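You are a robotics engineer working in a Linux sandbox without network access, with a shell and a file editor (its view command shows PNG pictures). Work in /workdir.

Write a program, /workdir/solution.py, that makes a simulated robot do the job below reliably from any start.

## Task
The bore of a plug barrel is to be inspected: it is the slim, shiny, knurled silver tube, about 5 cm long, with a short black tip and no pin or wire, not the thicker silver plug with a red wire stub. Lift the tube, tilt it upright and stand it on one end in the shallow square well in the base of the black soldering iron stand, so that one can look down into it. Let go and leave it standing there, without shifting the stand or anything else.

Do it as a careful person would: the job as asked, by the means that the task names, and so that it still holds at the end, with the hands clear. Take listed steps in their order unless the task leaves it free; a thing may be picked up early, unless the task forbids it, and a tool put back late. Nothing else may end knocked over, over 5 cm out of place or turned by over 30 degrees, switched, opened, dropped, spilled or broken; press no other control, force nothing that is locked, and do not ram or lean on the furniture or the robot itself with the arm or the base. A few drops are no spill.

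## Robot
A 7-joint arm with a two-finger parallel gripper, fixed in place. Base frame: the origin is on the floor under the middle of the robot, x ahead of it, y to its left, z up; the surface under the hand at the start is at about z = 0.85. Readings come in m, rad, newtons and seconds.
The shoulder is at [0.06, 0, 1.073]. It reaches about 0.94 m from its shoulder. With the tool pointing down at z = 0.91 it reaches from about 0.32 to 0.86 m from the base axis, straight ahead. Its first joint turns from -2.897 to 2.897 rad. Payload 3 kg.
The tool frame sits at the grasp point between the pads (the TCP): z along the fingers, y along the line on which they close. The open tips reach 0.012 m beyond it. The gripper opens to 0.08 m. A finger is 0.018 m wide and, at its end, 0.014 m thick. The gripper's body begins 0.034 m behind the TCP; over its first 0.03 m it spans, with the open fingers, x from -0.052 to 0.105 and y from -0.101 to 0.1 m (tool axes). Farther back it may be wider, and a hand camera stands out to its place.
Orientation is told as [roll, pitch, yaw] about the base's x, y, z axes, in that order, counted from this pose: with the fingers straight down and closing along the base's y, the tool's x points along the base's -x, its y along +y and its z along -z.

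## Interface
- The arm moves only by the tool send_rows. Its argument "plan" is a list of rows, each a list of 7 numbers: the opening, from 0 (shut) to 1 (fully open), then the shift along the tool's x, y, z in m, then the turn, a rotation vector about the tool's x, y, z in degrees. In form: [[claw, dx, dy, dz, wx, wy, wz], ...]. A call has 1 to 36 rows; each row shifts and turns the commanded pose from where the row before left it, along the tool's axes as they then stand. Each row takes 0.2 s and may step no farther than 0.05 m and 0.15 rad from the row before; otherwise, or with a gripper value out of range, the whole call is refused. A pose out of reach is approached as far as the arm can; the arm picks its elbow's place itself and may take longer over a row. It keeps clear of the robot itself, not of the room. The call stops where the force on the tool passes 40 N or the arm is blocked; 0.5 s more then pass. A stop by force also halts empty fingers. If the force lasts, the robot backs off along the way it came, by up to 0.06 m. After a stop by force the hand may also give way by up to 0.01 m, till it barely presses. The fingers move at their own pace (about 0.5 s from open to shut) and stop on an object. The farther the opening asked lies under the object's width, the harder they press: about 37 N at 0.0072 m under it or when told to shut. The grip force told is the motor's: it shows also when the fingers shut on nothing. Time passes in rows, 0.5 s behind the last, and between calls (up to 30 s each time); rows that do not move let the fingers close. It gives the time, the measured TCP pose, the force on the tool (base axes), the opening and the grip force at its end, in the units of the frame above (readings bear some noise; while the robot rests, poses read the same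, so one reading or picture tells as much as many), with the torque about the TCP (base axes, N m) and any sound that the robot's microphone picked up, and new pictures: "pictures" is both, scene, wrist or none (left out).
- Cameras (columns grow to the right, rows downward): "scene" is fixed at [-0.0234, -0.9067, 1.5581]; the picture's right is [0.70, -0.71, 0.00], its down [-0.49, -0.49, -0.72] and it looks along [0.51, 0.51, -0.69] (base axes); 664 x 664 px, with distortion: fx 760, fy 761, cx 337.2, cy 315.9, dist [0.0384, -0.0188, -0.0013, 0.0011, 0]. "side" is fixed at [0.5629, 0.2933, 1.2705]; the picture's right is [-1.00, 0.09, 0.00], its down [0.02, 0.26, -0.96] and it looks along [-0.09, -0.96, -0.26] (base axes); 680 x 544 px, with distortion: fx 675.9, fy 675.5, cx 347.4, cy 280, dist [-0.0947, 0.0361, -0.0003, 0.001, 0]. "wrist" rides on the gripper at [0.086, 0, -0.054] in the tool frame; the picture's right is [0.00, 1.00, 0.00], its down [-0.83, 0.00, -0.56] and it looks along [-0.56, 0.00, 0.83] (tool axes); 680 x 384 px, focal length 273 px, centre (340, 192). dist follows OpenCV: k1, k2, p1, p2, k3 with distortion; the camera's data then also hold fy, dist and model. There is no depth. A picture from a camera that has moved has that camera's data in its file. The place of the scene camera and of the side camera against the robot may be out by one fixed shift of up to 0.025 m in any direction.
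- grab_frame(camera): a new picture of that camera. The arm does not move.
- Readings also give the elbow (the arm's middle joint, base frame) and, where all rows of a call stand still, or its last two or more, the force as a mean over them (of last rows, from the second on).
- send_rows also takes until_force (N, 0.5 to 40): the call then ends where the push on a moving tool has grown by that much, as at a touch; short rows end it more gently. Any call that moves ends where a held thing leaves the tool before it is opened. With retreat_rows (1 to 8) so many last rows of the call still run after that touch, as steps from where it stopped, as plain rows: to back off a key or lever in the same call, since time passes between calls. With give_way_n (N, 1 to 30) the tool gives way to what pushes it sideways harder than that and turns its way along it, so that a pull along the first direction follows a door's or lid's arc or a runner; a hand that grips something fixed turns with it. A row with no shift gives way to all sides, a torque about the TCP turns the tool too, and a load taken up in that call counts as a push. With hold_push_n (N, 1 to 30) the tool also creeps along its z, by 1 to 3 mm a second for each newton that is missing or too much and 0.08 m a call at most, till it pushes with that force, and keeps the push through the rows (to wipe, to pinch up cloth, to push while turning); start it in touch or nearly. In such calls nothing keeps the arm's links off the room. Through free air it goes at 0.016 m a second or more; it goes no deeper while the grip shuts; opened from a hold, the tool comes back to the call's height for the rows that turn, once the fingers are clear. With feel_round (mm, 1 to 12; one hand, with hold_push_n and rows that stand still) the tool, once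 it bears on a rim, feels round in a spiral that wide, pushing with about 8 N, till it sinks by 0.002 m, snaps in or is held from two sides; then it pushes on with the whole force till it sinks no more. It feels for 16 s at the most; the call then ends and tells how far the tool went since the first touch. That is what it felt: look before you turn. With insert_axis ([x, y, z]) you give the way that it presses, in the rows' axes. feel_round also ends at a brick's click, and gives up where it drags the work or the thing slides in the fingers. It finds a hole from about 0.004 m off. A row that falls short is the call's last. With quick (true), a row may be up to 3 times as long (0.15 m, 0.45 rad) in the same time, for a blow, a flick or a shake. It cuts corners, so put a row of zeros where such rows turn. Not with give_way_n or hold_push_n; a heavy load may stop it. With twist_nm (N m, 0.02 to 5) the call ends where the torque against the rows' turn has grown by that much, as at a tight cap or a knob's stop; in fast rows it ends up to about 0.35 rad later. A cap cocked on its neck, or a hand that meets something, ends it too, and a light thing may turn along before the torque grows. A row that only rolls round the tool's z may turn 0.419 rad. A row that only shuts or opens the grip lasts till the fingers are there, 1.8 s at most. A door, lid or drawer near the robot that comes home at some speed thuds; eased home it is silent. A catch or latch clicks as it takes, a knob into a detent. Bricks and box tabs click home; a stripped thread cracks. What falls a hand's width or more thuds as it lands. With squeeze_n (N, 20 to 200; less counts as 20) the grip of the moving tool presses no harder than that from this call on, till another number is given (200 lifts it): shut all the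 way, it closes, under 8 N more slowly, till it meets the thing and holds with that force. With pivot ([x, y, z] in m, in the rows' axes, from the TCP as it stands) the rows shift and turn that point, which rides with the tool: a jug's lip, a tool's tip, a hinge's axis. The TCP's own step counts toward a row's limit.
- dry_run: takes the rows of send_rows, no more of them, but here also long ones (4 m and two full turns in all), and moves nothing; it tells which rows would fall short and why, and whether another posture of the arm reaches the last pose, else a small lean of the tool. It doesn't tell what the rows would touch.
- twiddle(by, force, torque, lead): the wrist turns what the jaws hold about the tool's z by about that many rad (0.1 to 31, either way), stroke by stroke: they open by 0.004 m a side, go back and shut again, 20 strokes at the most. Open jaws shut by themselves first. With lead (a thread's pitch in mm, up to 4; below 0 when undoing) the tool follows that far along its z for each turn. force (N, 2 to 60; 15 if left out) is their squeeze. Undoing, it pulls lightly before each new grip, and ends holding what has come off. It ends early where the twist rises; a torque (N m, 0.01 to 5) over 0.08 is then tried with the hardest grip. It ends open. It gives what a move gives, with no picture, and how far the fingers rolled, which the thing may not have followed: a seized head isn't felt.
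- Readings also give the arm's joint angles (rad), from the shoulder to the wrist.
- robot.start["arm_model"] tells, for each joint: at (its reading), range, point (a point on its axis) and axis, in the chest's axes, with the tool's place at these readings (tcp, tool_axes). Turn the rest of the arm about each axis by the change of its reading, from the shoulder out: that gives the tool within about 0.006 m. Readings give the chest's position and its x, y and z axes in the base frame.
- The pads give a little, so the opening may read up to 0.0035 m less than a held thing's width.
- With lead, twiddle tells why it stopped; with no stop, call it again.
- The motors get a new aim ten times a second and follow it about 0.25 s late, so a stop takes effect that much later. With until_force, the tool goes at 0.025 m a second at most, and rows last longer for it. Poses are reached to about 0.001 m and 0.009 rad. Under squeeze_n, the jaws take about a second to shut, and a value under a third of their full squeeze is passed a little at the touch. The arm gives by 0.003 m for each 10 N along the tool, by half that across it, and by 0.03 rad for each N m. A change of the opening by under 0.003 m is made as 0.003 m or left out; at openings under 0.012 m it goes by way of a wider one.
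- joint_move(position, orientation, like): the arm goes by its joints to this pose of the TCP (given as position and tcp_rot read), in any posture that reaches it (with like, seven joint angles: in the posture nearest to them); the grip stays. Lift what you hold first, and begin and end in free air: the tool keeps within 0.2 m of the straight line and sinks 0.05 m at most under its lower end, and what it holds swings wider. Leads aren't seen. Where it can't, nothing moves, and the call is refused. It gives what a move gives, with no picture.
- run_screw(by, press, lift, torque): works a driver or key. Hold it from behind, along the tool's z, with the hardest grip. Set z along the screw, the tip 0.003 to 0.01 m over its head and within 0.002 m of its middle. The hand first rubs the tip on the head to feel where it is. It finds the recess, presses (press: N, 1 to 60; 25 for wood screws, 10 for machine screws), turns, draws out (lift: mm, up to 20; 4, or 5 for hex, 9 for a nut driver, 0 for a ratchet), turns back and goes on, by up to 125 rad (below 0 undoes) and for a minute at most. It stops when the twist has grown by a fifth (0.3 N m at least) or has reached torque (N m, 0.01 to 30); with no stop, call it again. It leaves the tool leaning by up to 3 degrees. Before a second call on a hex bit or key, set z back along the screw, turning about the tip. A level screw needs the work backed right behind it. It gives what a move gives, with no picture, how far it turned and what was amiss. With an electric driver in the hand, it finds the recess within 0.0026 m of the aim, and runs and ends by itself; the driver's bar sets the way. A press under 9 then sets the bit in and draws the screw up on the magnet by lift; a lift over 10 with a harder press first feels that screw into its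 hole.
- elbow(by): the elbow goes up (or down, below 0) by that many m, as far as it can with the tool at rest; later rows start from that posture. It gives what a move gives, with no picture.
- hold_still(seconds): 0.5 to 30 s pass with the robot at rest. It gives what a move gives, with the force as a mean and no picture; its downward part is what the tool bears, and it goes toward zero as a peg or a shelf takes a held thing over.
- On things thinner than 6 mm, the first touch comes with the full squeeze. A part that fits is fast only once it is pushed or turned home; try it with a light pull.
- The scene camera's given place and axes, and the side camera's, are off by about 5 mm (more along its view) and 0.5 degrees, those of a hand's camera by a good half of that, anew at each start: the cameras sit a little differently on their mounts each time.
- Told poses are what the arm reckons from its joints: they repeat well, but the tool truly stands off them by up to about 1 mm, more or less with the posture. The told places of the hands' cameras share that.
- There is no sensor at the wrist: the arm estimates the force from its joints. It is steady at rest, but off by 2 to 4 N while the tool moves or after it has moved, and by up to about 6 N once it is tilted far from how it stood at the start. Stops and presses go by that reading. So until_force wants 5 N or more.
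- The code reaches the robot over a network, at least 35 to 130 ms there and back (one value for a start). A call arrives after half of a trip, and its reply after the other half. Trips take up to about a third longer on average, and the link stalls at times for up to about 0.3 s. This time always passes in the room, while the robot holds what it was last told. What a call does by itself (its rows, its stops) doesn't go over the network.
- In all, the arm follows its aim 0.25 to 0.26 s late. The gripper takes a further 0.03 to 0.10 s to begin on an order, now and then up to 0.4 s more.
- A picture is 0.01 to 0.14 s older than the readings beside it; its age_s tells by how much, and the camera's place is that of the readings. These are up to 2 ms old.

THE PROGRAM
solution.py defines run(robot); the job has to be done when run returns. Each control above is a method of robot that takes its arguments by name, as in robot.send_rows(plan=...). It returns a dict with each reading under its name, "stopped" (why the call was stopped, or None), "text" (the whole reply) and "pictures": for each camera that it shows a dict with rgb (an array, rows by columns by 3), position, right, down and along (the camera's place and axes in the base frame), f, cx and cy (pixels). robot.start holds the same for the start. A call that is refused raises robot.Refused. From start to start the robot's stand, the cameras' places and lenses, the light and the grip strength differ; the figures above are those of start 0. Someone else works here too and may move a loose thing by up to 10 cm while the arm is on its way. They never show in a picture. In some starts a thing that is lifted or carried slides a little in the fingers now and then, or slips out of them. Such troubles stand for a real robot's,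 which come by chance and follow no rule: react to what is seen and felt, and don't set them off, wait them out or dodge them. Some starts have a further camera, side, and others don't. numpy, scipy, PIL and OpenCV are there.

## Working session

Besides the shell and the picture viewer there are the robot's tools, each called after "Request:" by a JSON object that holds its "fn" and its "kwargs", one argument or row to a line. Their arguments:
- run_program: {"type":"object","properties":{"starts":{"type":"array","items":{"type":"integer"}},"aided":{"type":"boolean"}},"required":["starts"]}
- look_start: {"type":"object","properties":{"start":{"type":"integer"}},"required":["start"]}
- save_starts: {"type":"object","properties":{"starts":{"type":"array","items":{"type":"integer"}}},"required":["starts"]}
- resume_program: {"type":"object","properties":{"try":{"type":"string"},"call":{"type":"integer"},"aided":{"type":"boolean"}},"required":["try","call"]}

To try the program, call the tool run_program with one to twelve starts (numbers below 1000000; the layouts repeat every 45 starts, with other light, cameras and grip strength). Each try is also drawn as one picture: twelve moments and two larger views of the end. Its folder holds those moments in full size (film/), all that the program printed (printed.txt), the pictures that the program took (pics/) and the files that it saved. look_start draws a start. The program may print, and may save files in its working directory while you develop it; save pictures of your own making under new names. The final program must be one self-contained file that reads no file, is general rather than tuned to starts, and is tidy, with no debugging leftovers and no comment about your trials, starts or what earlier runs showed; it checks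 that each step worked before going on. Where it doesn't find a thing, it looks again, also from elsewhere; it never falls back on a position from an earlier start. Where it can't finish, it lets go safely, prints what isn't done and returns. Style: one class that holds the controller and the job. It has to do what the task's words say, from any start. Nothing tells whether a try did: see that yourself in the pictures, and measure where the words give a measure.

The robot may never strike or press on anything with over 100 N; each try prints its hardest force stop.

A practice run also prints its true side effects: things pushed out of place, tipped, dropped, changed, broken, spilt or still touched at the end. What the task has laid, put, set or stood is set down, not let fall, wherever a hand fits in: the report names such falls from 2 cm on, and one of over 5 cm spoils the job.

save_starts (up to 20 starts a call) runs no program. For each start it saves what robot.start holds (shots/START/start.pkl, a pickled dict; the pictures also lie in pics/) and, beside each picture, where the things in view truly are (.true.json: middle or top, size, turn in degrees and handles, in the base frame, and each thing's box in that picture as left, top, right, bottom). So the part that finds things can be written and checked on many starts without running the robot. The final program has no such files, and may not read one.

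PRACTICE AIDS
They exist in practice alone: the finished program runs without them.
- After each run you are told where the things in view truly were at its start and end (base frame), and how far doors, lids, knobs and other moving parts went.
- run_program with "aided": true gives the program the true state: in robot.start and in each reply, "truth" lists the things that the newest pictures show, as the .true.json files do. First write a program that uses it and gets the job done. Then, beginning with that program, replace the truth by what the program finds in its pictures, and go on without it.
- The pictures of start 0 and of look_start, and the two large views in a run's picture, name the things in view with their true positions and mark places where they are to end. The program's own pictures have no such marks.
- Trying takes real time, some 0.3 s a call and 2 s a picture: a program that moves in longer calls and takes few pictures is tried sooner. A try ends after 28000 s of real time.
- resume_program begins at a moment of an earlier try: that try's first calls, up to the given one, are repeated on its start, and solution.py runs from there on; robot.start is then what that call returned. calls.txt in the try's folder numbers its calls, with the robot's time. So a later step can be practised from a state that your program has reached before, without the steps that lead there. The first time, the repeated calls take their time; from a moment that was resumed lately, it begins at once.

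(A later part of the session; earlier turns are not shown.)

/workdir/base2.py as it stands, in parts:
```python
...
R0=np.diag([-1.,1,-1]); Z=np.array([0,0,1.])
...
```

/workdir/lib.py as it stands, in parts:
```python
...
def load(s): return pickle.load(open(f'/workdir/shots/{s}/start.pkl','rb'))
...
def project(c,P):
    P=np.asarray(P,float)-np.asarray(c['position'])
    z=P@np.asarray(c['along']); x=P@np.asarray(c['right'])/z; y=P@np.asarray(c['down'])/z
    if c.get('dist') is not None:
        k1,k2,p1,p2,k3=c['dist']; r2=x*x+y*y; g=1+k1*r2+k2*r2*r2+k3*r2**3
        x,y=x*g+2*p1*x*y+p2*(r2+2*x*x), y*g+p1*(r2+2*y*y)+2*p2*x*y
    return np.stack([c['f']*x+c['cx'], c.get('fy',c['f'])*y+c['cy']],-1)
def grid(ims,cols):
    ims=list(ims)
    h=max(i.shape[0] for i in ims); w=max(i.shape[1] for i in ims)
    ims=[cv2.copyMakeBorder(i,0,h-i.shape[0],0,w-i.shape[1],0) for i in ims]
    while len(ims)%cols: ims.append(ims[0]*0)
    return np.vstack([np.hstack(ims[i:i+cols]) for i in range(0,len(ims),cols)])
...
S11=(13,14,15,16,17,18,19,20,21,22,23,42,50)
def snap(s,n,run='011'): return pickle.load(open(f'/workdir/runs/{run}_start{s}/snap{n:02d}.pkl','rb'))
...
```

View /workdir/v/b.png

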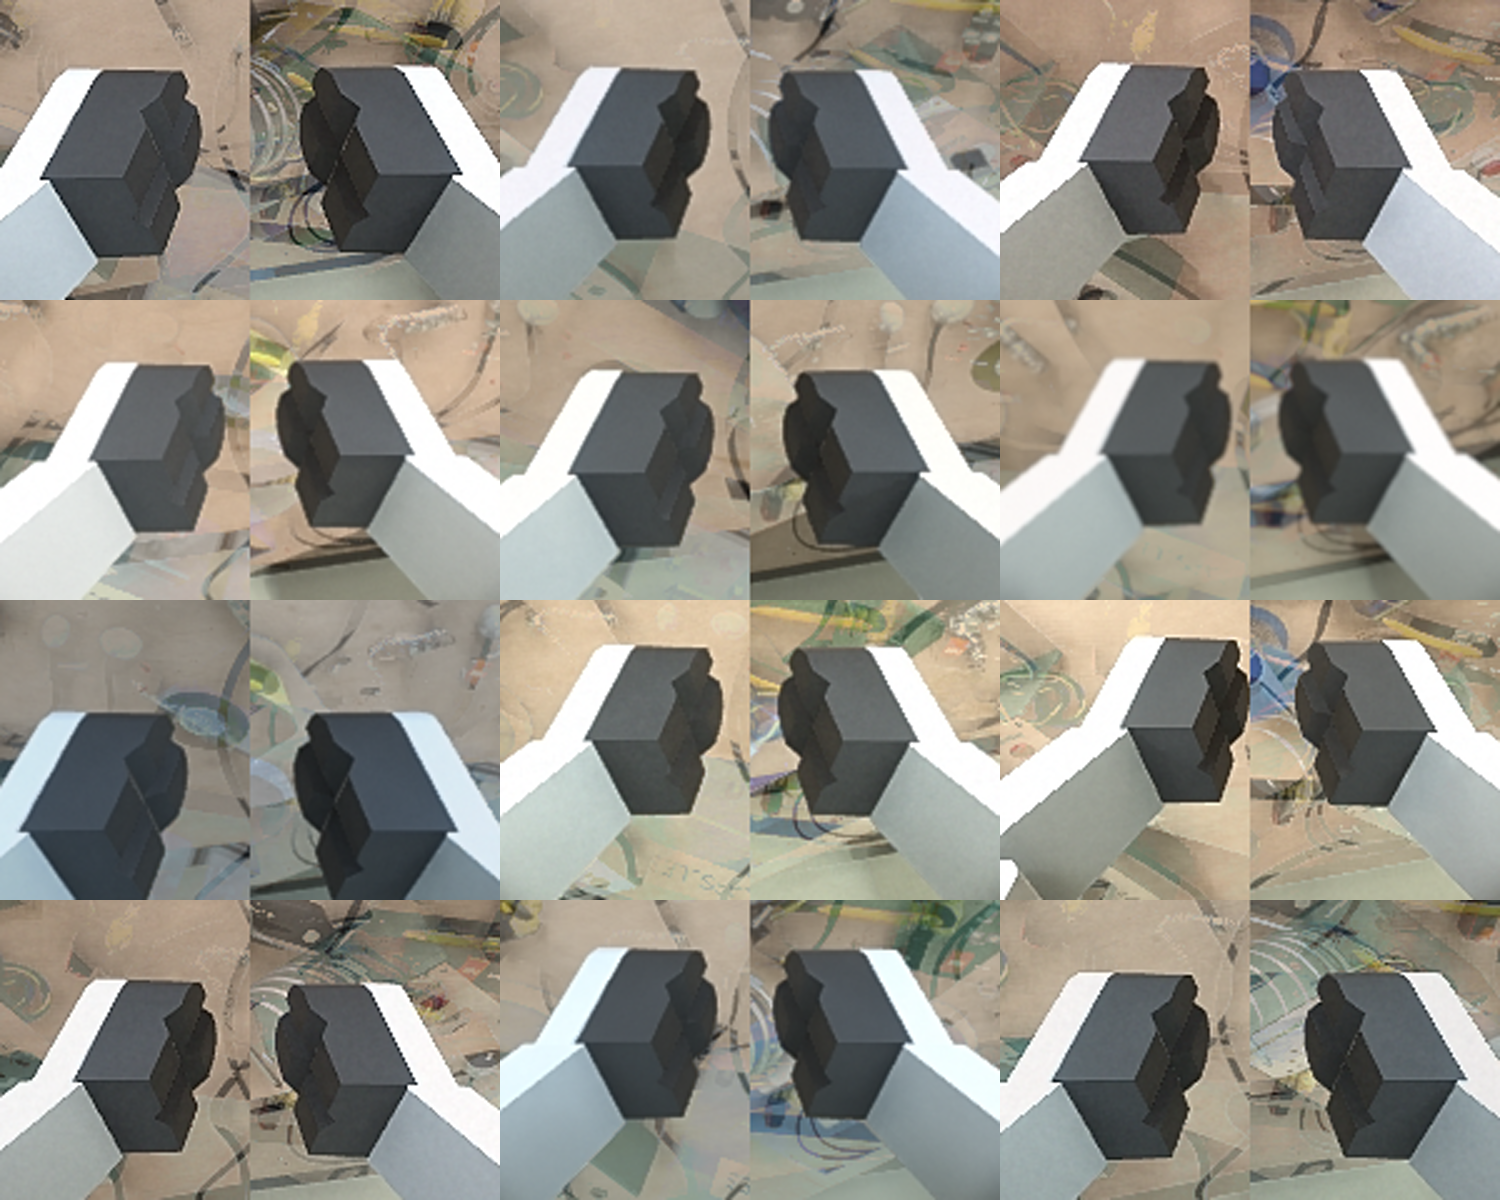

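```bash
cd /workdir; cat > ba.py <<'E'
from lib import *
from base2 import Rot,R0
from scipy.optimize import least_squares
import sys
def pose(d): return np.array(d['last']['position']),Rot.from_euler('xyz',d['last']['tcp_rot']).as_matrix()@R0
def camR(c): return np.stack([c['right'],c['down'],c['along']],1)
def ba(s,run='011',views=(0,1,2,3,5,6,7,17,18,21,22)):
    D=[snap(s,n,run) for n in views]; sift=cv2.SIFT_create(1500); F=[]
    for d in D:
        g=cv2.cvtColor(d['pic']['rgb'],cv2.COLOR_RGB2GRAY); g=cv2.resize(g,None,fx=2,fy=2,interpolation=cv2.INTER_CUBIC)
        m=np.full(g.shape,255,np.uint8); m[490:]=0
        k,de=sift.detectAndCompute(g,m); F.append(((np.array([p.pt for p in k])+0.5)/2-0.5,de))
    M=[]
    for i in range(len(D)):
        for j in range(i):
            mm=cv2.BFMatcher().knnMatch(F[i][1],F[j][1],k=2)
            for a,b in mm:
                if a.distance<0.7*b.distance: M.append((i,j,*F[i][0][a.queryIdx],*F[j][0][a.trainIdx]))
    M=np.array(M); I=M[:,0].astype(int);J=M[:,1].astype(int)
    CR=np.array([camR(d['pic']) for d in D]); CP=np.array([d['pic']['position'] for d in D]); c=D[0]['pic']
    def res(x,full=False):
        R=CR@Rot.from_rotvec(x[3:6]).as_matrix(); P=CP+CR@x[:3]; f=c['f']*(1+x[6])
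        def ray(i,uv):
            v=np.c_[(uv[:,0]-c['cx'])/f,(uv[:,1]-c['cy'])/f,np.ones(len(uv))]; v=np.einsum('nij,nj->ni',R[i],v); return v/np.linalg.norm(v,axis=1)[:,None]
        a=ray(I,M[:,2:4]);b=ray(J,M[:,4:6]); t=P[J]-P[I]
        n=np.cross(a,b); e=np.einsum('ni,ni->n',n,t)
        den=np.sqrt((np.cross(a,t)**2).sum(1)+(np.cross(b,t)**2).sum(1))
        return np.r_[e/den*f,x[6]*1000]
    r=least_squares(res,np.zeros(7),loss='cauchy',f_scale=3,x_scale=0.001); r=least_squares(res,r.x,loss='cauchy',f_scale=0.7,x_scale=0.001)
    p,R=pose(D[0]); C=R.T@camR(c)
    print(s,len(M),'med',round(np.median(abs(r.fun)),2),'told',np.round(R.T@(c['position']-p)*1000,1),'f',round(c['f'],1),c['cx'],c['cy'],'tilt',round(np.degrees(np.arctan2(C[0,2],C[2,2])),1),'dt(tool)',np.round(C@r.x[:3]*1000,1),'rot',np.round(np.degrees(r.x[3:6]),2),round(r.x[6],4),D[0]['last']['gripper_width'],flush=True)
    return r.x
if __name__=='__main__':
    out={s:ba(s) for s in S11}; pickle.dump(out,open('ba.pkl','wb'))
E
python ba.py
```

```text
13 1525 med 0.0 told [ 86.6  -0.5 -54.9] f 272.7 340.0 192.0 tilt -34.3 dt(tool) [ 189.3  176.4 -138.7] rot [ -6.6    5.61 -22.17] -1.0 0.08
14 1518 med 1.43 told [ 86.7   0.2 -54.9] f 272.7 340.0 192.0 tilt -34.2 dt(tool) [ 6.7 -0.3 -4.9] rot [-0.32  0.28 -0.86] -0.0246 0.08
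15 1401 med 0.0 told [ 86.5  -1.1 -55.3] f 272.7 340.0 192.0 tilt -34.3 dt(tool) [ 221.   -15.6 -364.8] rot [-32.41  -0.71 -12.13] -1.0 0.08
16 2376 med 0.0 told [ 85.7  -0.5 -55. ] f 272.7 340.0 192.0 tilt -34.1 dt(tool) [ -44.7  681.  -237.3] rot [ 2.53 -0.02 -1.4 ] -1.0 0.08
17 1521 med 1.9 told [ 86.   -0.4 -54.7] f 272.7 340.0 192.0 tilt -34.2 dt(tool) [-0.3  0.1  0.8] rot [-0.19  0.13 -0.13] -0.0005 0.08
18 1076 med 0.47 told [ 86.1   0.5 -54.4] f 272.7 340.0 192.0 tilt -34.3 dt(tool) [ 3.1 -0.8 -2.3] rot [-0.28  0.27  0.04] 0.0 0.08
19 1880 med 0.0 told [ 86.9  -0.1 -54.8] f 272.7 340.0 192.0 tilt -34.2 dt(tool) [-86.5 390.7 135.2] rot [  0.44   1.79 -11.2 ] -1.0 0.08
20 1743 med 0.0 told [ 86.6   0.8 -54.8] f 272.7 340.0 192.0 tilt -34.2 dt(tool) [ 222.9   21.6 -322. ] rot [-18.14   3.48  -6.08] -1.0 0.08
21 1536 med 5.76 told [ 86.    0.4 -54.2] f 272.7 340.0 192.0 tilt -34.2 dt(tool) [ 0.1 -2.5 -6. ] rot [-0.1  -0.34 -0.32] -0.009 0.08
22 1339 med 0.0 told [ 85.9  -1.2 -54.7] f 272.7 340.0 192.0 tilt -34.1 dt(tool) [ 224.4   -9.3 -387.5] rot [-45.16  -4.64  -8.53] -1.0 0.0801
23 1972 med 0.0 told [ 86.5   0.6 -54.6] f 272.7 340.0 192.0 tilt -34.2 dt(tool) [ 128.4   -7.5 -227.7] rot [-40.62  -2.58  -0.78] -1.0 0.08
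42 1593 med 28.92 told [ 85.8  -0.1 -54.9] f 272.7 340.0 192.0 tilt -34.2 dt(tool) [-4.5 -0.2  6.6] rot [ 0.06 -0.    0.08] -0.0002 0.0799
50 1484 med 1.95 told [ 87.4   0.2 -54.6] f 272.7 340.0 192.0 tilt -34.3 dt(tool) [-1.8  2.1 -1.9] rot [-0.11 -0.14 -0.14] -0.0141 0.0801
```

```bash
cd /workdir; python - <<'E'
s=open('ba.py').read()
s=s.replace("        return np.r_[e/den*f,x[6]*1000]\n","""        if full:
            k=np.einsum('ni,ni->n',np.cross(t,b),n)/(n*n).sum(1); return e/den*f,P[I]+a*k[:,None],np.linalg.norm(n,axis=1)
        return np.r_[e/den*f,x[6]*FW]
    e,X,sn=res(np.zeros(7),True); ok=(abs(e)<15)&(abs(X[:,2]-0.87)<0.04)&(sn>0.1); M=M[ok];I=I[ok];J=J[ok]
""")
s=s.replace("import sys","import sys\nFW=float(sys.argv[1]) if len(sys.argv)>1 else 1e5")
open('ba.py','w').write(s)
E
python ba.py 300 | cut -c1-30,75-; python ba.py | cut -c1-30,75-
```

```text
13 437 med 0.23 told [ 86.6  -(tool) [-4.7 -0.4  2.9] rot [-0.05  0.27 -0.02] -0.0005 0.08
14 656 med 0.37 told [ 86.7   (tool) [ 5.3  0.  -4.7] rot [-0.12  0.24 -0.62] -0.0209 0.08
15 476 med 0.27 told [ 86.5  -(tool) [1.2 0.9 0.8] rot [-0.13 -0.26 -0.48] -0.0017 0.08
16 690 med 0.25 told [ 85.7  -(tool) [ 2.   0.1 -3.1] rot [-0.15  0.15  0.29] -0.0019 0.08
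17 656 med 0.37 told [ 86.   -(tool) [-0.5 -0.1  1.5] rot [-0.17  0.17 -0.17] -0.0 0.08
18 635 med 0.32 told [ 86.1   (tool) [ 3.  -0.8 -2.6] rot [-0.25  0.23  0.02] 0.0008 0.08
19 655 med 0.25 told [ 86.9  -(tool) [-1.7  1.9 10.4] rot [ 0.05 -0.1   0.04] -0.0001 0.08
20 632 med 0.32 told [ 86.6   (tool) [ 0.3  0.4 -4.9] rot [-0.28 -0.11 -0.01] -0.0024 0.08
21 546 med 0.24 told [ 86.    (tool) [-0.9 -2.4 -6.7] rot [ 0.13 -0.3  -0.26] -0.0005 0.08
22 483 med 0.23 told [ 85.9  -(tool) [1.6 0.6 1. ] rot [ 0.11  0.   -0.34] -0.0022 0.0801
23 690 med 0.3 told [ 86.5   0tool) [-0.8  0.3 -3.9] rot [ 0.27  0.13 -0.21] 0.0008 0.08
42 486 med 0.24 told [ 85.8  -(tool) [-5.2 -0.3  6.6] rot [0.17 0.03 0.1 ] 0.0008 0.0799
50 580 med 0.48 told [ 87.4   (tool) [ 0.2  3.2 -3.3] rot [-0.28 -0.32 -0.2 ] -0.0122 0.0801
13 437 med 0.23 told [ 86.6  -(tool) [-4.7 -0.3  2.9] rot [-0.04  0.26 -0.02] -0.0 0.08
14 656 med 0.37 told [ 86.7   (tool) [ 4.8  0.8 -7.6] rot [ 0.22  0.15 -0.56] -0.0 0.08
15 476 med 0.27 told [ 86.5  -(tool) [1.1 0.9 0.8] rot [-0.1  -0.26 -0.47] -0.0 0.08
16 690 med 0.25 told [ 85.7  -(tool) [ 1.9  0.1 -3.2] rot [-0.12  0.14  0.3 ] -0.0 0.08
17 656 med 0.37 told [ 86.   -(tool) [-0.5 -0.1  1.5] rot [-0.17  0.17 -0.17] -0.0 0.08
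18 635 med 0.32 told [ 86.1   (tool) [ 3.  -0.8 -2.5] rot [-0.26  0.24  0.02] 0.0 0.08
19 655 med 0.24 told [ 86.9  -(tool) [-1.7  1.9 10.4] rot [ 0.05 -0.1   0.04] -0.0 0.08
20 632 med 0.32 told [ 86.6   (tool) [ 0.3  0.5 -5. ] rot [-0.26 -0.13 -0.01] -0.0 0.08
21 546 med 0.24 told [ 86.    (tool) [-0.9 -2.4 -6.8] rot [ 0.13 -0.3  -0.26] -0.0 0.08
22 483 med 0.22 told [ 85.9  -(tool) [1.5 0.6 0.8] rot [ 0.15  0.   -0.33] -0.0 0.0801
23 690 med 0.3 told [ 86.5   0tool) [-0.8  0.3 -3.9] rot [ 0.26  0.13 -0.21] 0.0 0.08
42 486 med 0.24 told [ 85.8  -(tool) [-5.2 -0.3  6.7] rot [0.17 0.03 0.1 ] 0.0 0.0799
50 580 med 0.51 told [ 87.4   (tool) [ 0.4  3.1 -4.2] rot [-0.21 -0.29 -0.13] -0.0 0.0801
```

```bash
cd /workdir; python -c "
from lib import *
for s in range(60):
    c=load(s)['pictures']['wrist']
    k={a:b for a,b in c.items() if a not in('rgb','position','right','down','along','age_s')}
    print(s,c['rgb'].shape[:2],k)
" | awk '{k=$0; sub(/^[0-9]+ /,"",k); c[k]=c[k]" "$1} END{for(k in c) print k, "::", c[k]}' | cut -c1-330; cat start0/pics/000_wrist.json
```

```text
(384, 680) {'f': 272.7, 'cx': 340.0, 'cy': 192.0} ::  0 1 2 3 4 5 6 7 8 9 10 11 12 13 14 15 16 17 18 19 20 21 22 23 24 25 26 27 28 29 30 31 32 33 34 35 36 37 38 39 40 41 42 43 44 45 46 47 48 49 50 51 52 53 54 55 56 57 58 59
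{"position": [0.3522, -0.1034, 1.2061], "right": [-0.0043, 1.0, -0.0001], "down": [0.8268, 0.0036, 0.5625], "along": [0.5625, 0.0023, -0.8268], "f": 272.7, "cx": 340.0, "cy": 192.0, "age_s": 0.037}
```

```bash
cd /workdir; cat > t.py <<'E'
from lib import *
from ba import pose,camR,Rot
X=pickle.load(open('ba.pkl','rb'))
def fix(c,x):
    R=camR(c); c=dict(c); c['position']=c['position']+R@x[:3]; R=R@Rot.from_rotvec(x[3:6]).as_matrix()
    c['right'],c['down'],c['along']=R.T; return c
t=np.radians(34.23)
nom=dict(position=np.array([0.086,0,-0.055]),right=np.array([0,1.,0]),down=np.array([-np.cos(t),0,-np.sin(t)]),along=np.array([-np.sin(t),0,np.cos(t)]),f=272.7,cx=340.,cy=192.)
if __name__=='__main__':
  rows=[]
  for s in (13,16,19,21,42,14):
    a=np.stack([snap(s,n)['pic']['rgb'][:,:,::-1] for n in (0,1,2,4)]); m=a.max(0)
    c=fix(nom,X[s]); res=0.0001; ims=[]
    for sg in(-1,1):
        y=sg*0.045+np.arange(-150,151)*res; z=np.arange(-100,151)*res; Y,Z=np.meshgrid(y,z)
        uv=project(c,np.stack([Y*0+0.009,Y,Z],-1)).astype(np.float32); im=cv2.remap(m,uv[...,0],uv[...,1],cv2.INTER_CUBIC)
        for i in range(0,301,50):
            for j in range(0,251,50): cv2.circle(im,(i,j),3 if (i==150-sg*50 and j==100) else 1,(0,0,255),-1)
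        ims.append(im)
    for sg in(-1,1):
        y=sg*0.045+np.arange(-100,101)*res; x=-np.arange(-125,126)*res; Y,XX=np.meshgrid(y,x)
        uv=project(c,np.stack([XX,Y,Y*0-0.003],-1)).astype(np.float32); im=cv2.remap(m,uv[...,0],uv[...,1],cv2.INTER_CUBIC)
        for i in range(0,201,50):
            for j in range(25,251,50): cv2.circle(im,(i,j),3 if (i==100-sg*50 and j==125) else 1,(0,0,255),-1)
        ims.append(im)
    rows.append(np.hstack(ims))
  cv2.imwrite('v/b.png',np.vstack(rows))
E
cp t.py nomcam.py; python t.py
```

```text
(no output)
```

View /workdir/v/b.png

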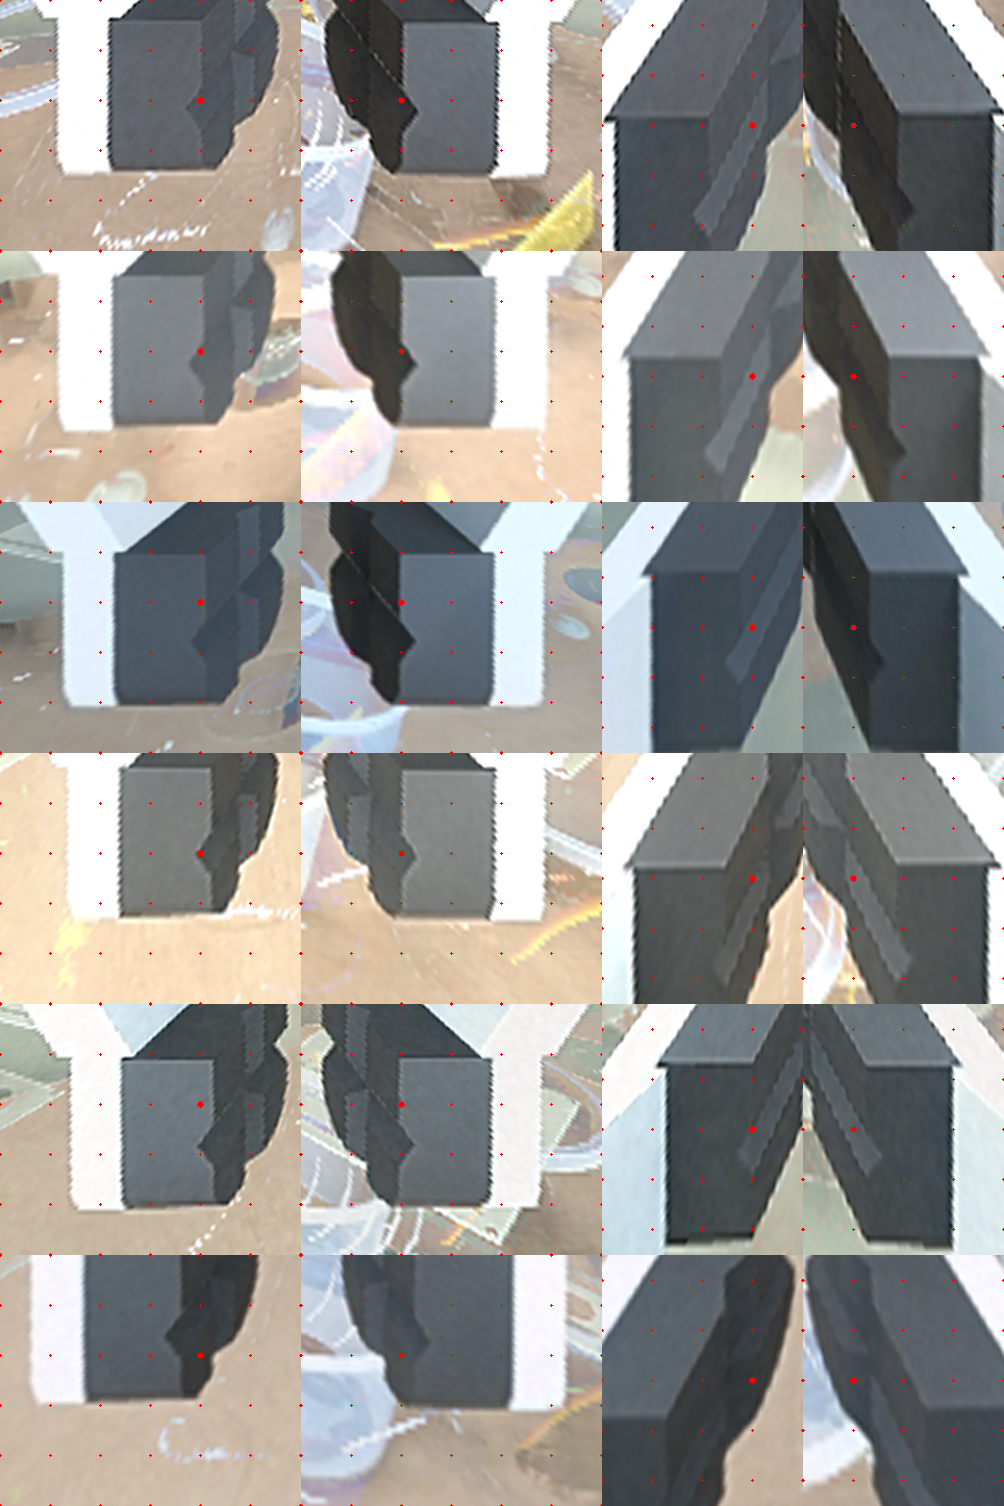

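```bash
cd /workdir && ls && cat lib.py && cat base2.py && cat collect1.py && cat nomcam.py
```

```text
ba.pkl
ba.py
base2.py
base_dev.py
collect1.py
kin.py
lib.py
mont.py
nomcam.py
pics
runs
shots
solution.py
start0
t.py
tab.py
v
import pickle, json, glob, os, numpy as np, cv2
def load(s): return pickle.load(open(f'/workdir/shots/{s}/start.pkl','rb'))
def truth(s):
    T={}
    for f in glob.glob(f'/workdir/shots/{s}/pics/*.true.json'):
        for t in json.load(open(f))['things']: T[t['name']]=t
    return T
def project(c,P):
    P=np.asarray(P,float)-np.asarray(c['position'])
    z=P@np.asarray(c['along']); x=P@np.asarray(c['right'])/z; y=P@np.asarray(c['down'])/z
    if c.get('dist') is not None:
        k1,k2,p1,p2,k3=c['dist']; r2=x*x+y*y; g=1+k1*r2+k2*r2*r2+k3*r2**3
        x,y=x*g+2*p1*x*y+p2*(r2+2*x*x), y*g+p1*(r2+2*y*y)+2*p2*x*y
    return np.stack([c['f']*x+c['cx'], c.get('fy',c['f'])*y+c['cy']],-1)
def grid(ims,cols):
    ims=list(ims)
    h=max(i.shape[0] for i in ims); w=max(i.shape[1] for i in ims)
    ims=[cv2.copyMakeBorder(i,0,h-i.shape[0],0,w-i.shape[1],0) for i in ims]
    while len(ims)%cols: ims.append(ims[0]*0)
    return np.vstack([np.hstack(ims[i:i+cols]) for i in range(0,len(ims),cols)])
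def ortho(c,centre,yaw,half,res,z=None):
    n=int(round(half/res)); a=np.arange(-n,n+1)*res
    U,V=np.meshgrid(a,-a); t=np.radians(yaw)
    P=np.stack([centre[0]+U*np.cos(t)-V*np.sin(t),centre[1]+U*np.sin(t)+V*np.cos(t),np.full_like(U,centre[2] if z is None else z)],-1)
    uv=project(c,P).astype(np.float32)
    return cv2.remap(np.ascontiguousarray(c['rgb'][:,:,::-1]),uv[...,0],uv[...,1],cv2.INTER_CUBIC)
def ticks(im,res,step=0.01):
    n=im.shape[0]//2
    for i in range(-30,31):
        for j in range(-30,31):
            cv2.circle(im,(int(n+i*step/res),int(n+j*step/res)),3 if i==j==0 else 1,(0,0,255) if (i and j) else (0,255,255),-1)
    return im
S11=(13,14,15,16,17,18,19,20,21,22,23,42,50)
def snap(s,n,run='011'): return pickle.load(open(f'/workdir/runs/{run}_start{s}/snap{n:02d}.pkl','rb'))
def thing(d,name):
    for t in d['truth']:
        if t['name']==name: return t
import numpy as np, pickle, cv2
from scipy.spatial.transform import Rotation as Rot
R0=np.diag([-1.,1,-1]); Z=np.array([0,0,1.])
def rot(ax,deg): return Rot.from_rotvec(np.radians(deg)*np.asarray(ax,float)).as_matrix()
def tool(yaw,pitch=0,roll=0):
    return rot([0,0,1],yaw)@rot([0,1,0],-pitch)@rot([1,0,0],roll)@R0
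def hd(y): return np.array([np.cos(np.radians(y)),np.sin(np.radians(y)),0])
class A:
    def __init__(s,robot):
        s.r=robot; s.last=robot.start; s.claw=1.0; s.n=0; s.cmd=s.pose(); s.quiet=False
    def pose(s):
        return np.array(s.last['position']), Rot.from_euler('xyz',s.last['tcp_rot']).as_matrix()@R0
    def rows(s,p0,R_0,p,R,step=0.04,turn=0.12):
        rv=Rot.from_matrix(R_0.T@R).as_rotvec()
        n=max(1,int(np.ceil(max(np.linalg.norm(p-p0)/step,np.linalg.norm(rv)/turn))))
        out=[];Rc=R_0
        for i in range(n):
            out.append([s.claw,*(Rc.T@(p-p0)/n),*np.degrees(rv/n)])
            Rc=Rc@Rot.from_rotvec(rv/n).as_matrix()
        return [[float(x) for x in r] for r in out]
    def go(s,p,R,step=0.04,turn=0.12,**kw):
        p=np.asarray(p,float); rows=s.rows(*s.cmd,p,R,step,turn)
        for i in range(0,len(rows),36):
            s.last=s.r.send_rows(plan=rows[i:i+36],**kw)
        short='out of reach' in s.last['text']
        if short: print('SHORT',p)
        s.cmd=s.pose() if s.last['stopped'] or short else (p,R)
        p1,R1=s.pose()
        if not s.quiet: print('go',np.round(p,4),'err',np.round((p1-p)*1000,1),np.round(np.degrees(Rot.from_matrix(R1@R.T).as_rotvec()),2),(s.last['stopped'] or '')[:40],'F',s.last['contact_force'],'w',s.last['gripper_width'])
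    def grip(s,w,**kw):
        s.claw=w/0.08
        s.last=s.r.send_rows(plan=[[s.claw,0,0,0,0,0,0]],**kw)
        if not s.quiet: print('grip',s.last['gripper_width'],s.last['grasp_force'],s.last['contact_force'],s.last['stopped'])
    def snap(s,cam='wrist'):
        d=s.r.grab_frame(camera=cam)
        pickle.dump(dict(pic=d['pictures'][cam],truth=d.get('truth'),last={k:v for k,v in s.last.items() if k!='pictures'}),open(f'snap{s.n:02d}.pkl','wb')); s.n+=1
        return d
    def true(s,name):
        for t in s.r.start['truth']:
            if t['name']==name: return t
import numpy as np, pickle, cv2
from scipy.spatial.transform import Rotation as Rot
R0=np.diag([-1.,1,-1]); Z=np.array([0,0,1.])
def rot(ax,deg): return Rot.from_rotvec(np.radians(deg)*np.asarray(ax,float)).as_matrix()
def tool(yaw,pitch=0,roll=0):
    return rot([0,0,1],yaw)@rot([0,1,0],-pitch)@rot([1,0,0],roll)@R0
def hd(y): return np.array([np.cos(np.radians(y)),np.sin(np.radians(y)),0])
class A:
    def __init__(s,robot):
        s.r=robot; s.last=robot.start; s.claw=1.0; s.n=0; s.cmd=s.pose(); s.quiet=False
    def pose(s):
        return np.array(s.last['position']), Rot.from_euler('xyz',s.last['tcp_rot']).as_matrix()@R0
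    def rows(s,p0,R_0,p,R,step=0.04,turn=0.12):
        rv=Rot.from_matrix(R_0.T@R).as_rotvec()
        n=max(1,int(np.ceil(max(np.linalg.norm(p-p0)/step,np.linalg.norm(rv)/turn))))
        out=[];Rc=R_0
        for i in range(n):
            out.append([s.claw,*(Rc.T@(p-p0)/n),*np.degrees(rv/n)])
            Rc=Rc@Rot.from_rotvec(rv/n).as_matrix()
        return [[float(x) for x in r] for r in out]
    def go(s,p,R,step=0.04,turn=0.12,**kw):
        p=np.asarray(p,float); rows=s.rows(*s.cmd,p,R,step,turn)
        for i in range(0,len(rows),36):
            s.last=s.r.send_rows(plan=rows[i:i+36],**kw)
        short='out of reach' in s.last['text']
        if short: print('SHORT',p)
        s.cmd=s.pose() if s.last['stopped'] or short else (p,R)
        p1,R1=s.pose()
        if not s.quiet: print('go',np.round(p,4),'err',np.round((p1-p)*1000,1),np.round(np.degrees(Rot.from_matrix(R1@R.T).as_rotvec()),2),(s.last['stopped'] or '')[:40],'F',s.last['contact_force'],'w',s.last['gripper_width'])
    def grip(s,w,**kw):
        s.claw=w/0.08
        s.last=s.r.send_rows(plan=[[s.claw,0,0,0,0,0,0]],**kw)
        if not s.quiet: print('grip',s.last['gripper_width'],s.last['grasp_force'],s.last['contact_force'],s.last['stopped'])
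    def snap(s,cam='wrist'):
        d=s.r.grab_frame(camera=cam)
        pickle.dump(dict(pic=d['pictures'][cam],truth=d.get('truth'),last={k:v for k,v in s.last.items() if k!='pictures'}),open(f'snap{s.n:02d}.pkl','wb')); s.n+=1
        return d
    def true(s,name):
        for t in s.r.start['truth']:
            if t['name']==name: return t
def run(robot):
    a=A(robot); a.quiet=True; log=open('log.txt','w'); seen={}
    def tb(tag):
        d=a.snap(); o=tag
        for t in d['truth']:
            c=t.get('centre',t.get('top')); n=t['name']
            if 'offcut' not in n and 'ring' not in n and c is not None:
                if n in seen and n!='knurled plug barrel' and np.linalg.norm(np.array(c)-seen[n])>0.004: print('MOVED',tag,n,seen[n],c)
                seen[n]=np.array(c)
            if n=='knurled plug barrel':
                p,R=a.pose(); o+=f" {c} t{t['tilt']} {np.round(1000*R.T@(np.array(c)-p),1)}"
        print(a.n-1,o,a.last['gripper_width'],a.last['position'],a.last['stopped'] and 'S',file=log,flush=True)
    for t in robot.start['truth']:
        if 'centre' in t or 'top' in t: seen[t['name']]=np.array(t.get('centre',t.get('top')))
    b=a.true('knurled plug barrel'); w=a.true('iron stand sponge well')
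    B=np.array(b['centre'])*[1,1,0]; W=np.array(w['top'])*[1,1,0]; by=b['yaw']-94; wy=w['yaw']-180
    SH=np.array([0.06,0,0]); c=robot.start['pictures']['scene']
    p=np.array(c['position']);al=np.array(c['along']); P=p+al*(0.85-p[2])/al[2]-SH; az0=np.degrees(np.arctan2(P[1],P[0]))
    for k in (30,0,-30):
        a.go(SH+0.64*hd(az0+k)+1.04*Z,tool(az0+k)); tb('survey')
    a.go(W-0.06*hd(wy)+1.0*Z,tool(wy)); tb('stand')
    az=np.degrees(np.arctan2(W[1],W[0]-0.06))
    a.go(SH+0.42*hd(az)+1.08*Z,tool(az)); tb('bare')
    ab=np.degrees(np.arctan2(B[1],B[0]-0.06))
    a.go(B-0.02*hd(ab)+0.96*Z,tool(ab)); tb('close')
    if np.linalg.norm(seen['knurled plug barrel'][:2]-B[:2])>0.003: print('BARREL MOVED',B,seen['knurled plug barrel']); a.snap('scene'); return
    a.grip(0.0175)
    a.go(B-0.0187*hd(by)+0.93*Z,tool(by)); tb('above')
    G=B-0.0187*hd(by)
    a.go(G+0.9*Z,tool(by)); tb('hover')
    if np.linalg.norm(seen['knurled plug barrel'][:2]-B[:2])>0.003: print('BARREL MOVED',B,seen['knurled plug barrel']); a.snap('scene'); return
    a.go(G+0.865*Z,tool(by),step=0.005,until_force=7)
    a.grip(0.0); tb('shut')
    a.go(G+0.945*Z,tool(by),step=0.015); tb('lifted')
    S=SH+0.46*hd(az+8); sy=az+8-75
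    a.go(S+0.945*Z,tool(sy)); tb('carried')
    if a.last['gripper_width']<0.005: print('LOST'); a.snap('scene'); return
    a.go(S+0.878*Z,tool(sy)); a.go(S+0.860*Z,tool(sy),step=0.002,until_force=5); tb('laid')
    a.grip(0.026)
    a.go(S+0.9*Z,tool(sy)); tb('up')
    G=seen['knurled plug barrel']*[1,1,0]-0.009*hd(sy)
    a.go(G+0.9*Z,tool(sy,30)); tb('tilted')
    a.go(G+0.866*Z,tool(sy,30),step=0.005,until_force=7)
    a.grip(0); tb('shut')
    a.go(G+0.94*Z,tool(sy,30),step=0.02); tb('lifted')
    a.go(G+0.94*Z,tool(sy,-60)); tb('upright')
    R=tool(wy+180,-60)
    a.go(W+0.935*Z-0.1*hd(wy),R); tb('front')
    if a.last['gripper_width']<0.005: print('LOST'); a.snap('scene'); return
    W=seen['iron stand sponge well']*[1,1,0]-0.011*hd(wy)
    a.go(W+0.925*Z,R); tb('over')
    a.go(W+0.885*Z,R,step=0.002,until_force=5); tb('touch')
    a.grip(0.035); tb('open')
    p,_=a.pose()
    a.go(p-0.05*R[:,2],R,step=0.01); tb('back')
    a.go(p-0.12*R[:,2]+0.04*Z,R); tb('back')
    print(seen['knurled plug barrel']-seen['iron stand sponge well'])
from lib import *
from ba import pose,camR,Rot
X=pickle.load(open('ba.pkl','rb'))
def fix(c,x):
    R=camR(c); c=dict(c); c['position']=c['position']+R@x[:3]; R=R@Rot.from_rotvec(x[3:6]).as_matrix()
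    c['right'],c['down'],c['along']=R.T; return c
t=np.radians(34.23)
nom=dict(position=np.array([0.086,0,-0.055]),right=np.array([0,1.,0]),down=np.array([-np.cos(t),0,-np.sin(t)]),along=np.array([-np.sin(t),0,np.cos(t)]),f=272.7,cx=340.,cy=192.)
if __name__=='__main__':
  rows=[]
  for s in (13,16,19,21,42,14):
    a=np.stack([snap(s,n)['pic']['rgb'][:,:,::-1] for n in (0,1,2,4)]); m=a.max(0)
    c=fix(nom,X[s]); res=0.0001; ims=[]
    for sg in(-1,1):
        y=sg*0.045+np.arange(-150,151)*res; z=np.arange(-100,151)*res; Y,Z=np.meshgrid(y,z)
        uv=project(c,np.stack([Y*0+0.009,Y,Z],-1)).astype(np.float32); im=cv2.remap(m,uv[...,0],uv[...,1],cv2.INTER_CUBIC)
        for i in range(0,301,50):
            for j in range(0,251,50): cv2.circle(im,(i,j),3 if (i==150-sg*50 and j==100) else 1,(0,0,255),-1)
        ims.append(im)
    for sg in(-1,1):
        y=sg*0.045+np.arange(-100,101)*res; x=-np.arange(-125,126)*res; Y,XX=np.meshgrid(y,x)
        uv=project(c,np.stack([XX,Y,Y*0-0.003],-1)).astype(np.float32); im=cv2.remap(m,uv[...,0],uv[...,1],cv2.INTER_CUBIC)
        for i in range(0,201,50):
            for j in range(25,251,50): cv2.circle(im,(i,j),3 if (i==100-sg*50 and j==125) else 1,(0,0,255),-1)
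        ims.append(im)
    rows.append(np.hstack(ims))
  cv2.imwrite('v/b.png',np.vstack(rows))
```

```bash
cd /workdir && ls runs && ls runs/011_start13 | head -50 && cat runs/011_start13/log.txt | head -60 && cat start0/pics/000_wrist.json
```

```text
004_start0
005_start0
006_start0
007_start1
007_start10
007_start11
007_start12
007_start2
007_start3
007_start4
007_start5
007_start6
007_start7
007_start8
007_start9
008_start1
008_start3
011_start13
011_start14
011_start15
011_start16
011_start17
011_start18
011_start19
011_start20
011_start21
011_start22
011_start23
011_start42
011_start50
calls.txt
film
film.png
log.txt
pics
printed.txt
snap00.pkl
snap01.pkl
snap02.pkl
snap03.pkl
snap04.pkl
snap05.pkl
snap06.pkl
snap07.pkl
snap08.pkl
snap09.pkl
snap10.pkl
snap11.pkl
snap12.pkl
snap13.pkl
snap14.pkl
snap15.pkl
snap16.pkl
snap17.pkl
snap18.pkl
snap19.pkl
snap20.pkl
snap21.pkl
snap22.pkl
solution.py
0 survey [0.715, -0.452, 0.857] t90 [ -36.8 -415.5  184.5] 0.08 [0.6995, -0.0348, 1.0406] None
1 survey [0.715, -0.452, 0.857] t90 [-153.7  -20.9  183.9] 0.08 [0.5969, -0.3504, 1.0403] None
2 survey [0.715, -0.452, 0.857] t90 [-59.5 378.4 181.8] 0.08 [0.3512, -0.5706, 1.0397] None
3 stand [0.715, -0.452, 0.857] t90 [-299.2  275.1  143.2] 0.08 [0.362, -0.6534, 1.0002] None
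4 bare [0.715, -0.452, 0.857] t90 [-286.2  361.7  224.6] 0.08 [0.2602, -0.3699, 1.0797] None
5 close [0.715, -0.452, 0.857] t90 [-1.920e+01  1.000e-01  1.033e+02] 0.08 [0.6991, -0.4409, 0.9603] None
6 above [0.715, -0.452, 0.857] t90 [-17.5  -0.6  73.6] 0.0179 [0.6978, -0.4489, 0.9306] None
7 hover [0.715, -0.452, 0.857] t90 [-17.6  -0.1  43.7] 0.0179 [0.6976, -0.4493, 0.9007] None
8 shut [0.715, -0.452, 0.857] t90 [-16.8  -0.4   8.8] 0.0129 [0.6984, -0.4493, 0.8658] None
9 lifted [0.714, -0.452, 0.936] t90 [-16.8  -0.5   8.9] 0.0129 [0.6974, -0.4492, 0.9449] None
10 carried [0.323, -0.384, 0.935] t91 [-16.2   0.2   9.5] 0.0125 [0.3329, -0.3712, 0.9445] None
11 laid [0.323, -0.384, 0.857] t91 [-17.1   0.    9.6] 0.0125 [0.3336, -0.3706, 0.8666] S
12 up [0.323, -0.384, 0.857] t90 [-16.    0.9  43.2] 0.0257 [0.3322, -0.3711, 0.9003] None
13 tilted [0.323, -0.384, 0.857] t90 [13.7 -0.9 41.7] 0.0257 [0.3293, -0.3775, 0.8999] None
14 shut [0.323, -0.384, 0.857] t90 [-2.7  0.1 12.2] 0.0129 [0.3282, -0.3774, 0.8662] None
15 lifted [0.323, -0.384, 0.93] t90 [-2.4  0.2 13.1] 0.0129 [0.3283, -0.3772, 0.9402] None
16 upright [0.335, -0.37, 0.931] t180 [-2.7  0.1 12.8] 0.0129 [0.3288, -0.3775, 0.9397] None
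17 front [0.33, -0.647, 0.925] t180 [-2.8 -0.2 12.9] 0.0129 [0.3204, -0.645, 0.9339] None
18 over [0.417, -0.667, 0.915] t180 [-2.6 -0.8 12.8] 0.0129 [0.4073, -0.6656, 0.9236] None
19 touch [0.418, -0.668, 0.885] t180 [-2.7 -0.1 13.1] 0.0129 [0.4082, -0.6658, 0.8939] S
20 open [0.418, -0.668, 0.885] t180 [-2.7 -0.1 13.1] 0.0351 [0.4083, -0.6658, 0.8939] None
21 back [0.418, -0.668, 0.885] t180 [-3.1  1.  62.8] 0.0351 [0.3668, -0.6551, 0.9191] None
22 back [0.418, -0.668, 0.885] t180 [-36.9   0.9 151.9] 0.0351 [0.3081, -0.6414, 0.9929] None
{"position": [0.3522, -0.1034, 1.2061], "right": [-0.0043, 1.0, -0.0001], "down": [0.8268, 0.0036, 0.5625], "along": [0.5625, 0.0023, -0.8268], "f": 272.7, "cx": 340.0, "cy": 192.0, "age_s": 0.037}
```

```bash
cd /workdir && cat > t.py <<'E'
from lib import *
ims=[snap(13,n)['pic']['rgb'][:,:,::-1] for n in (1,2,3,5,6,7)]
cv2.imwrite('v/a.png',grid(ims,2))
ims=[snap(13,n)['pic']['rgb'][:,:,::-1] for n in (4,12,13,16,17,18,21,22)]
cv2.imwrite('v/b.png',grid(ims,2))
E
python3 t.py
```

```text
(no output)
```

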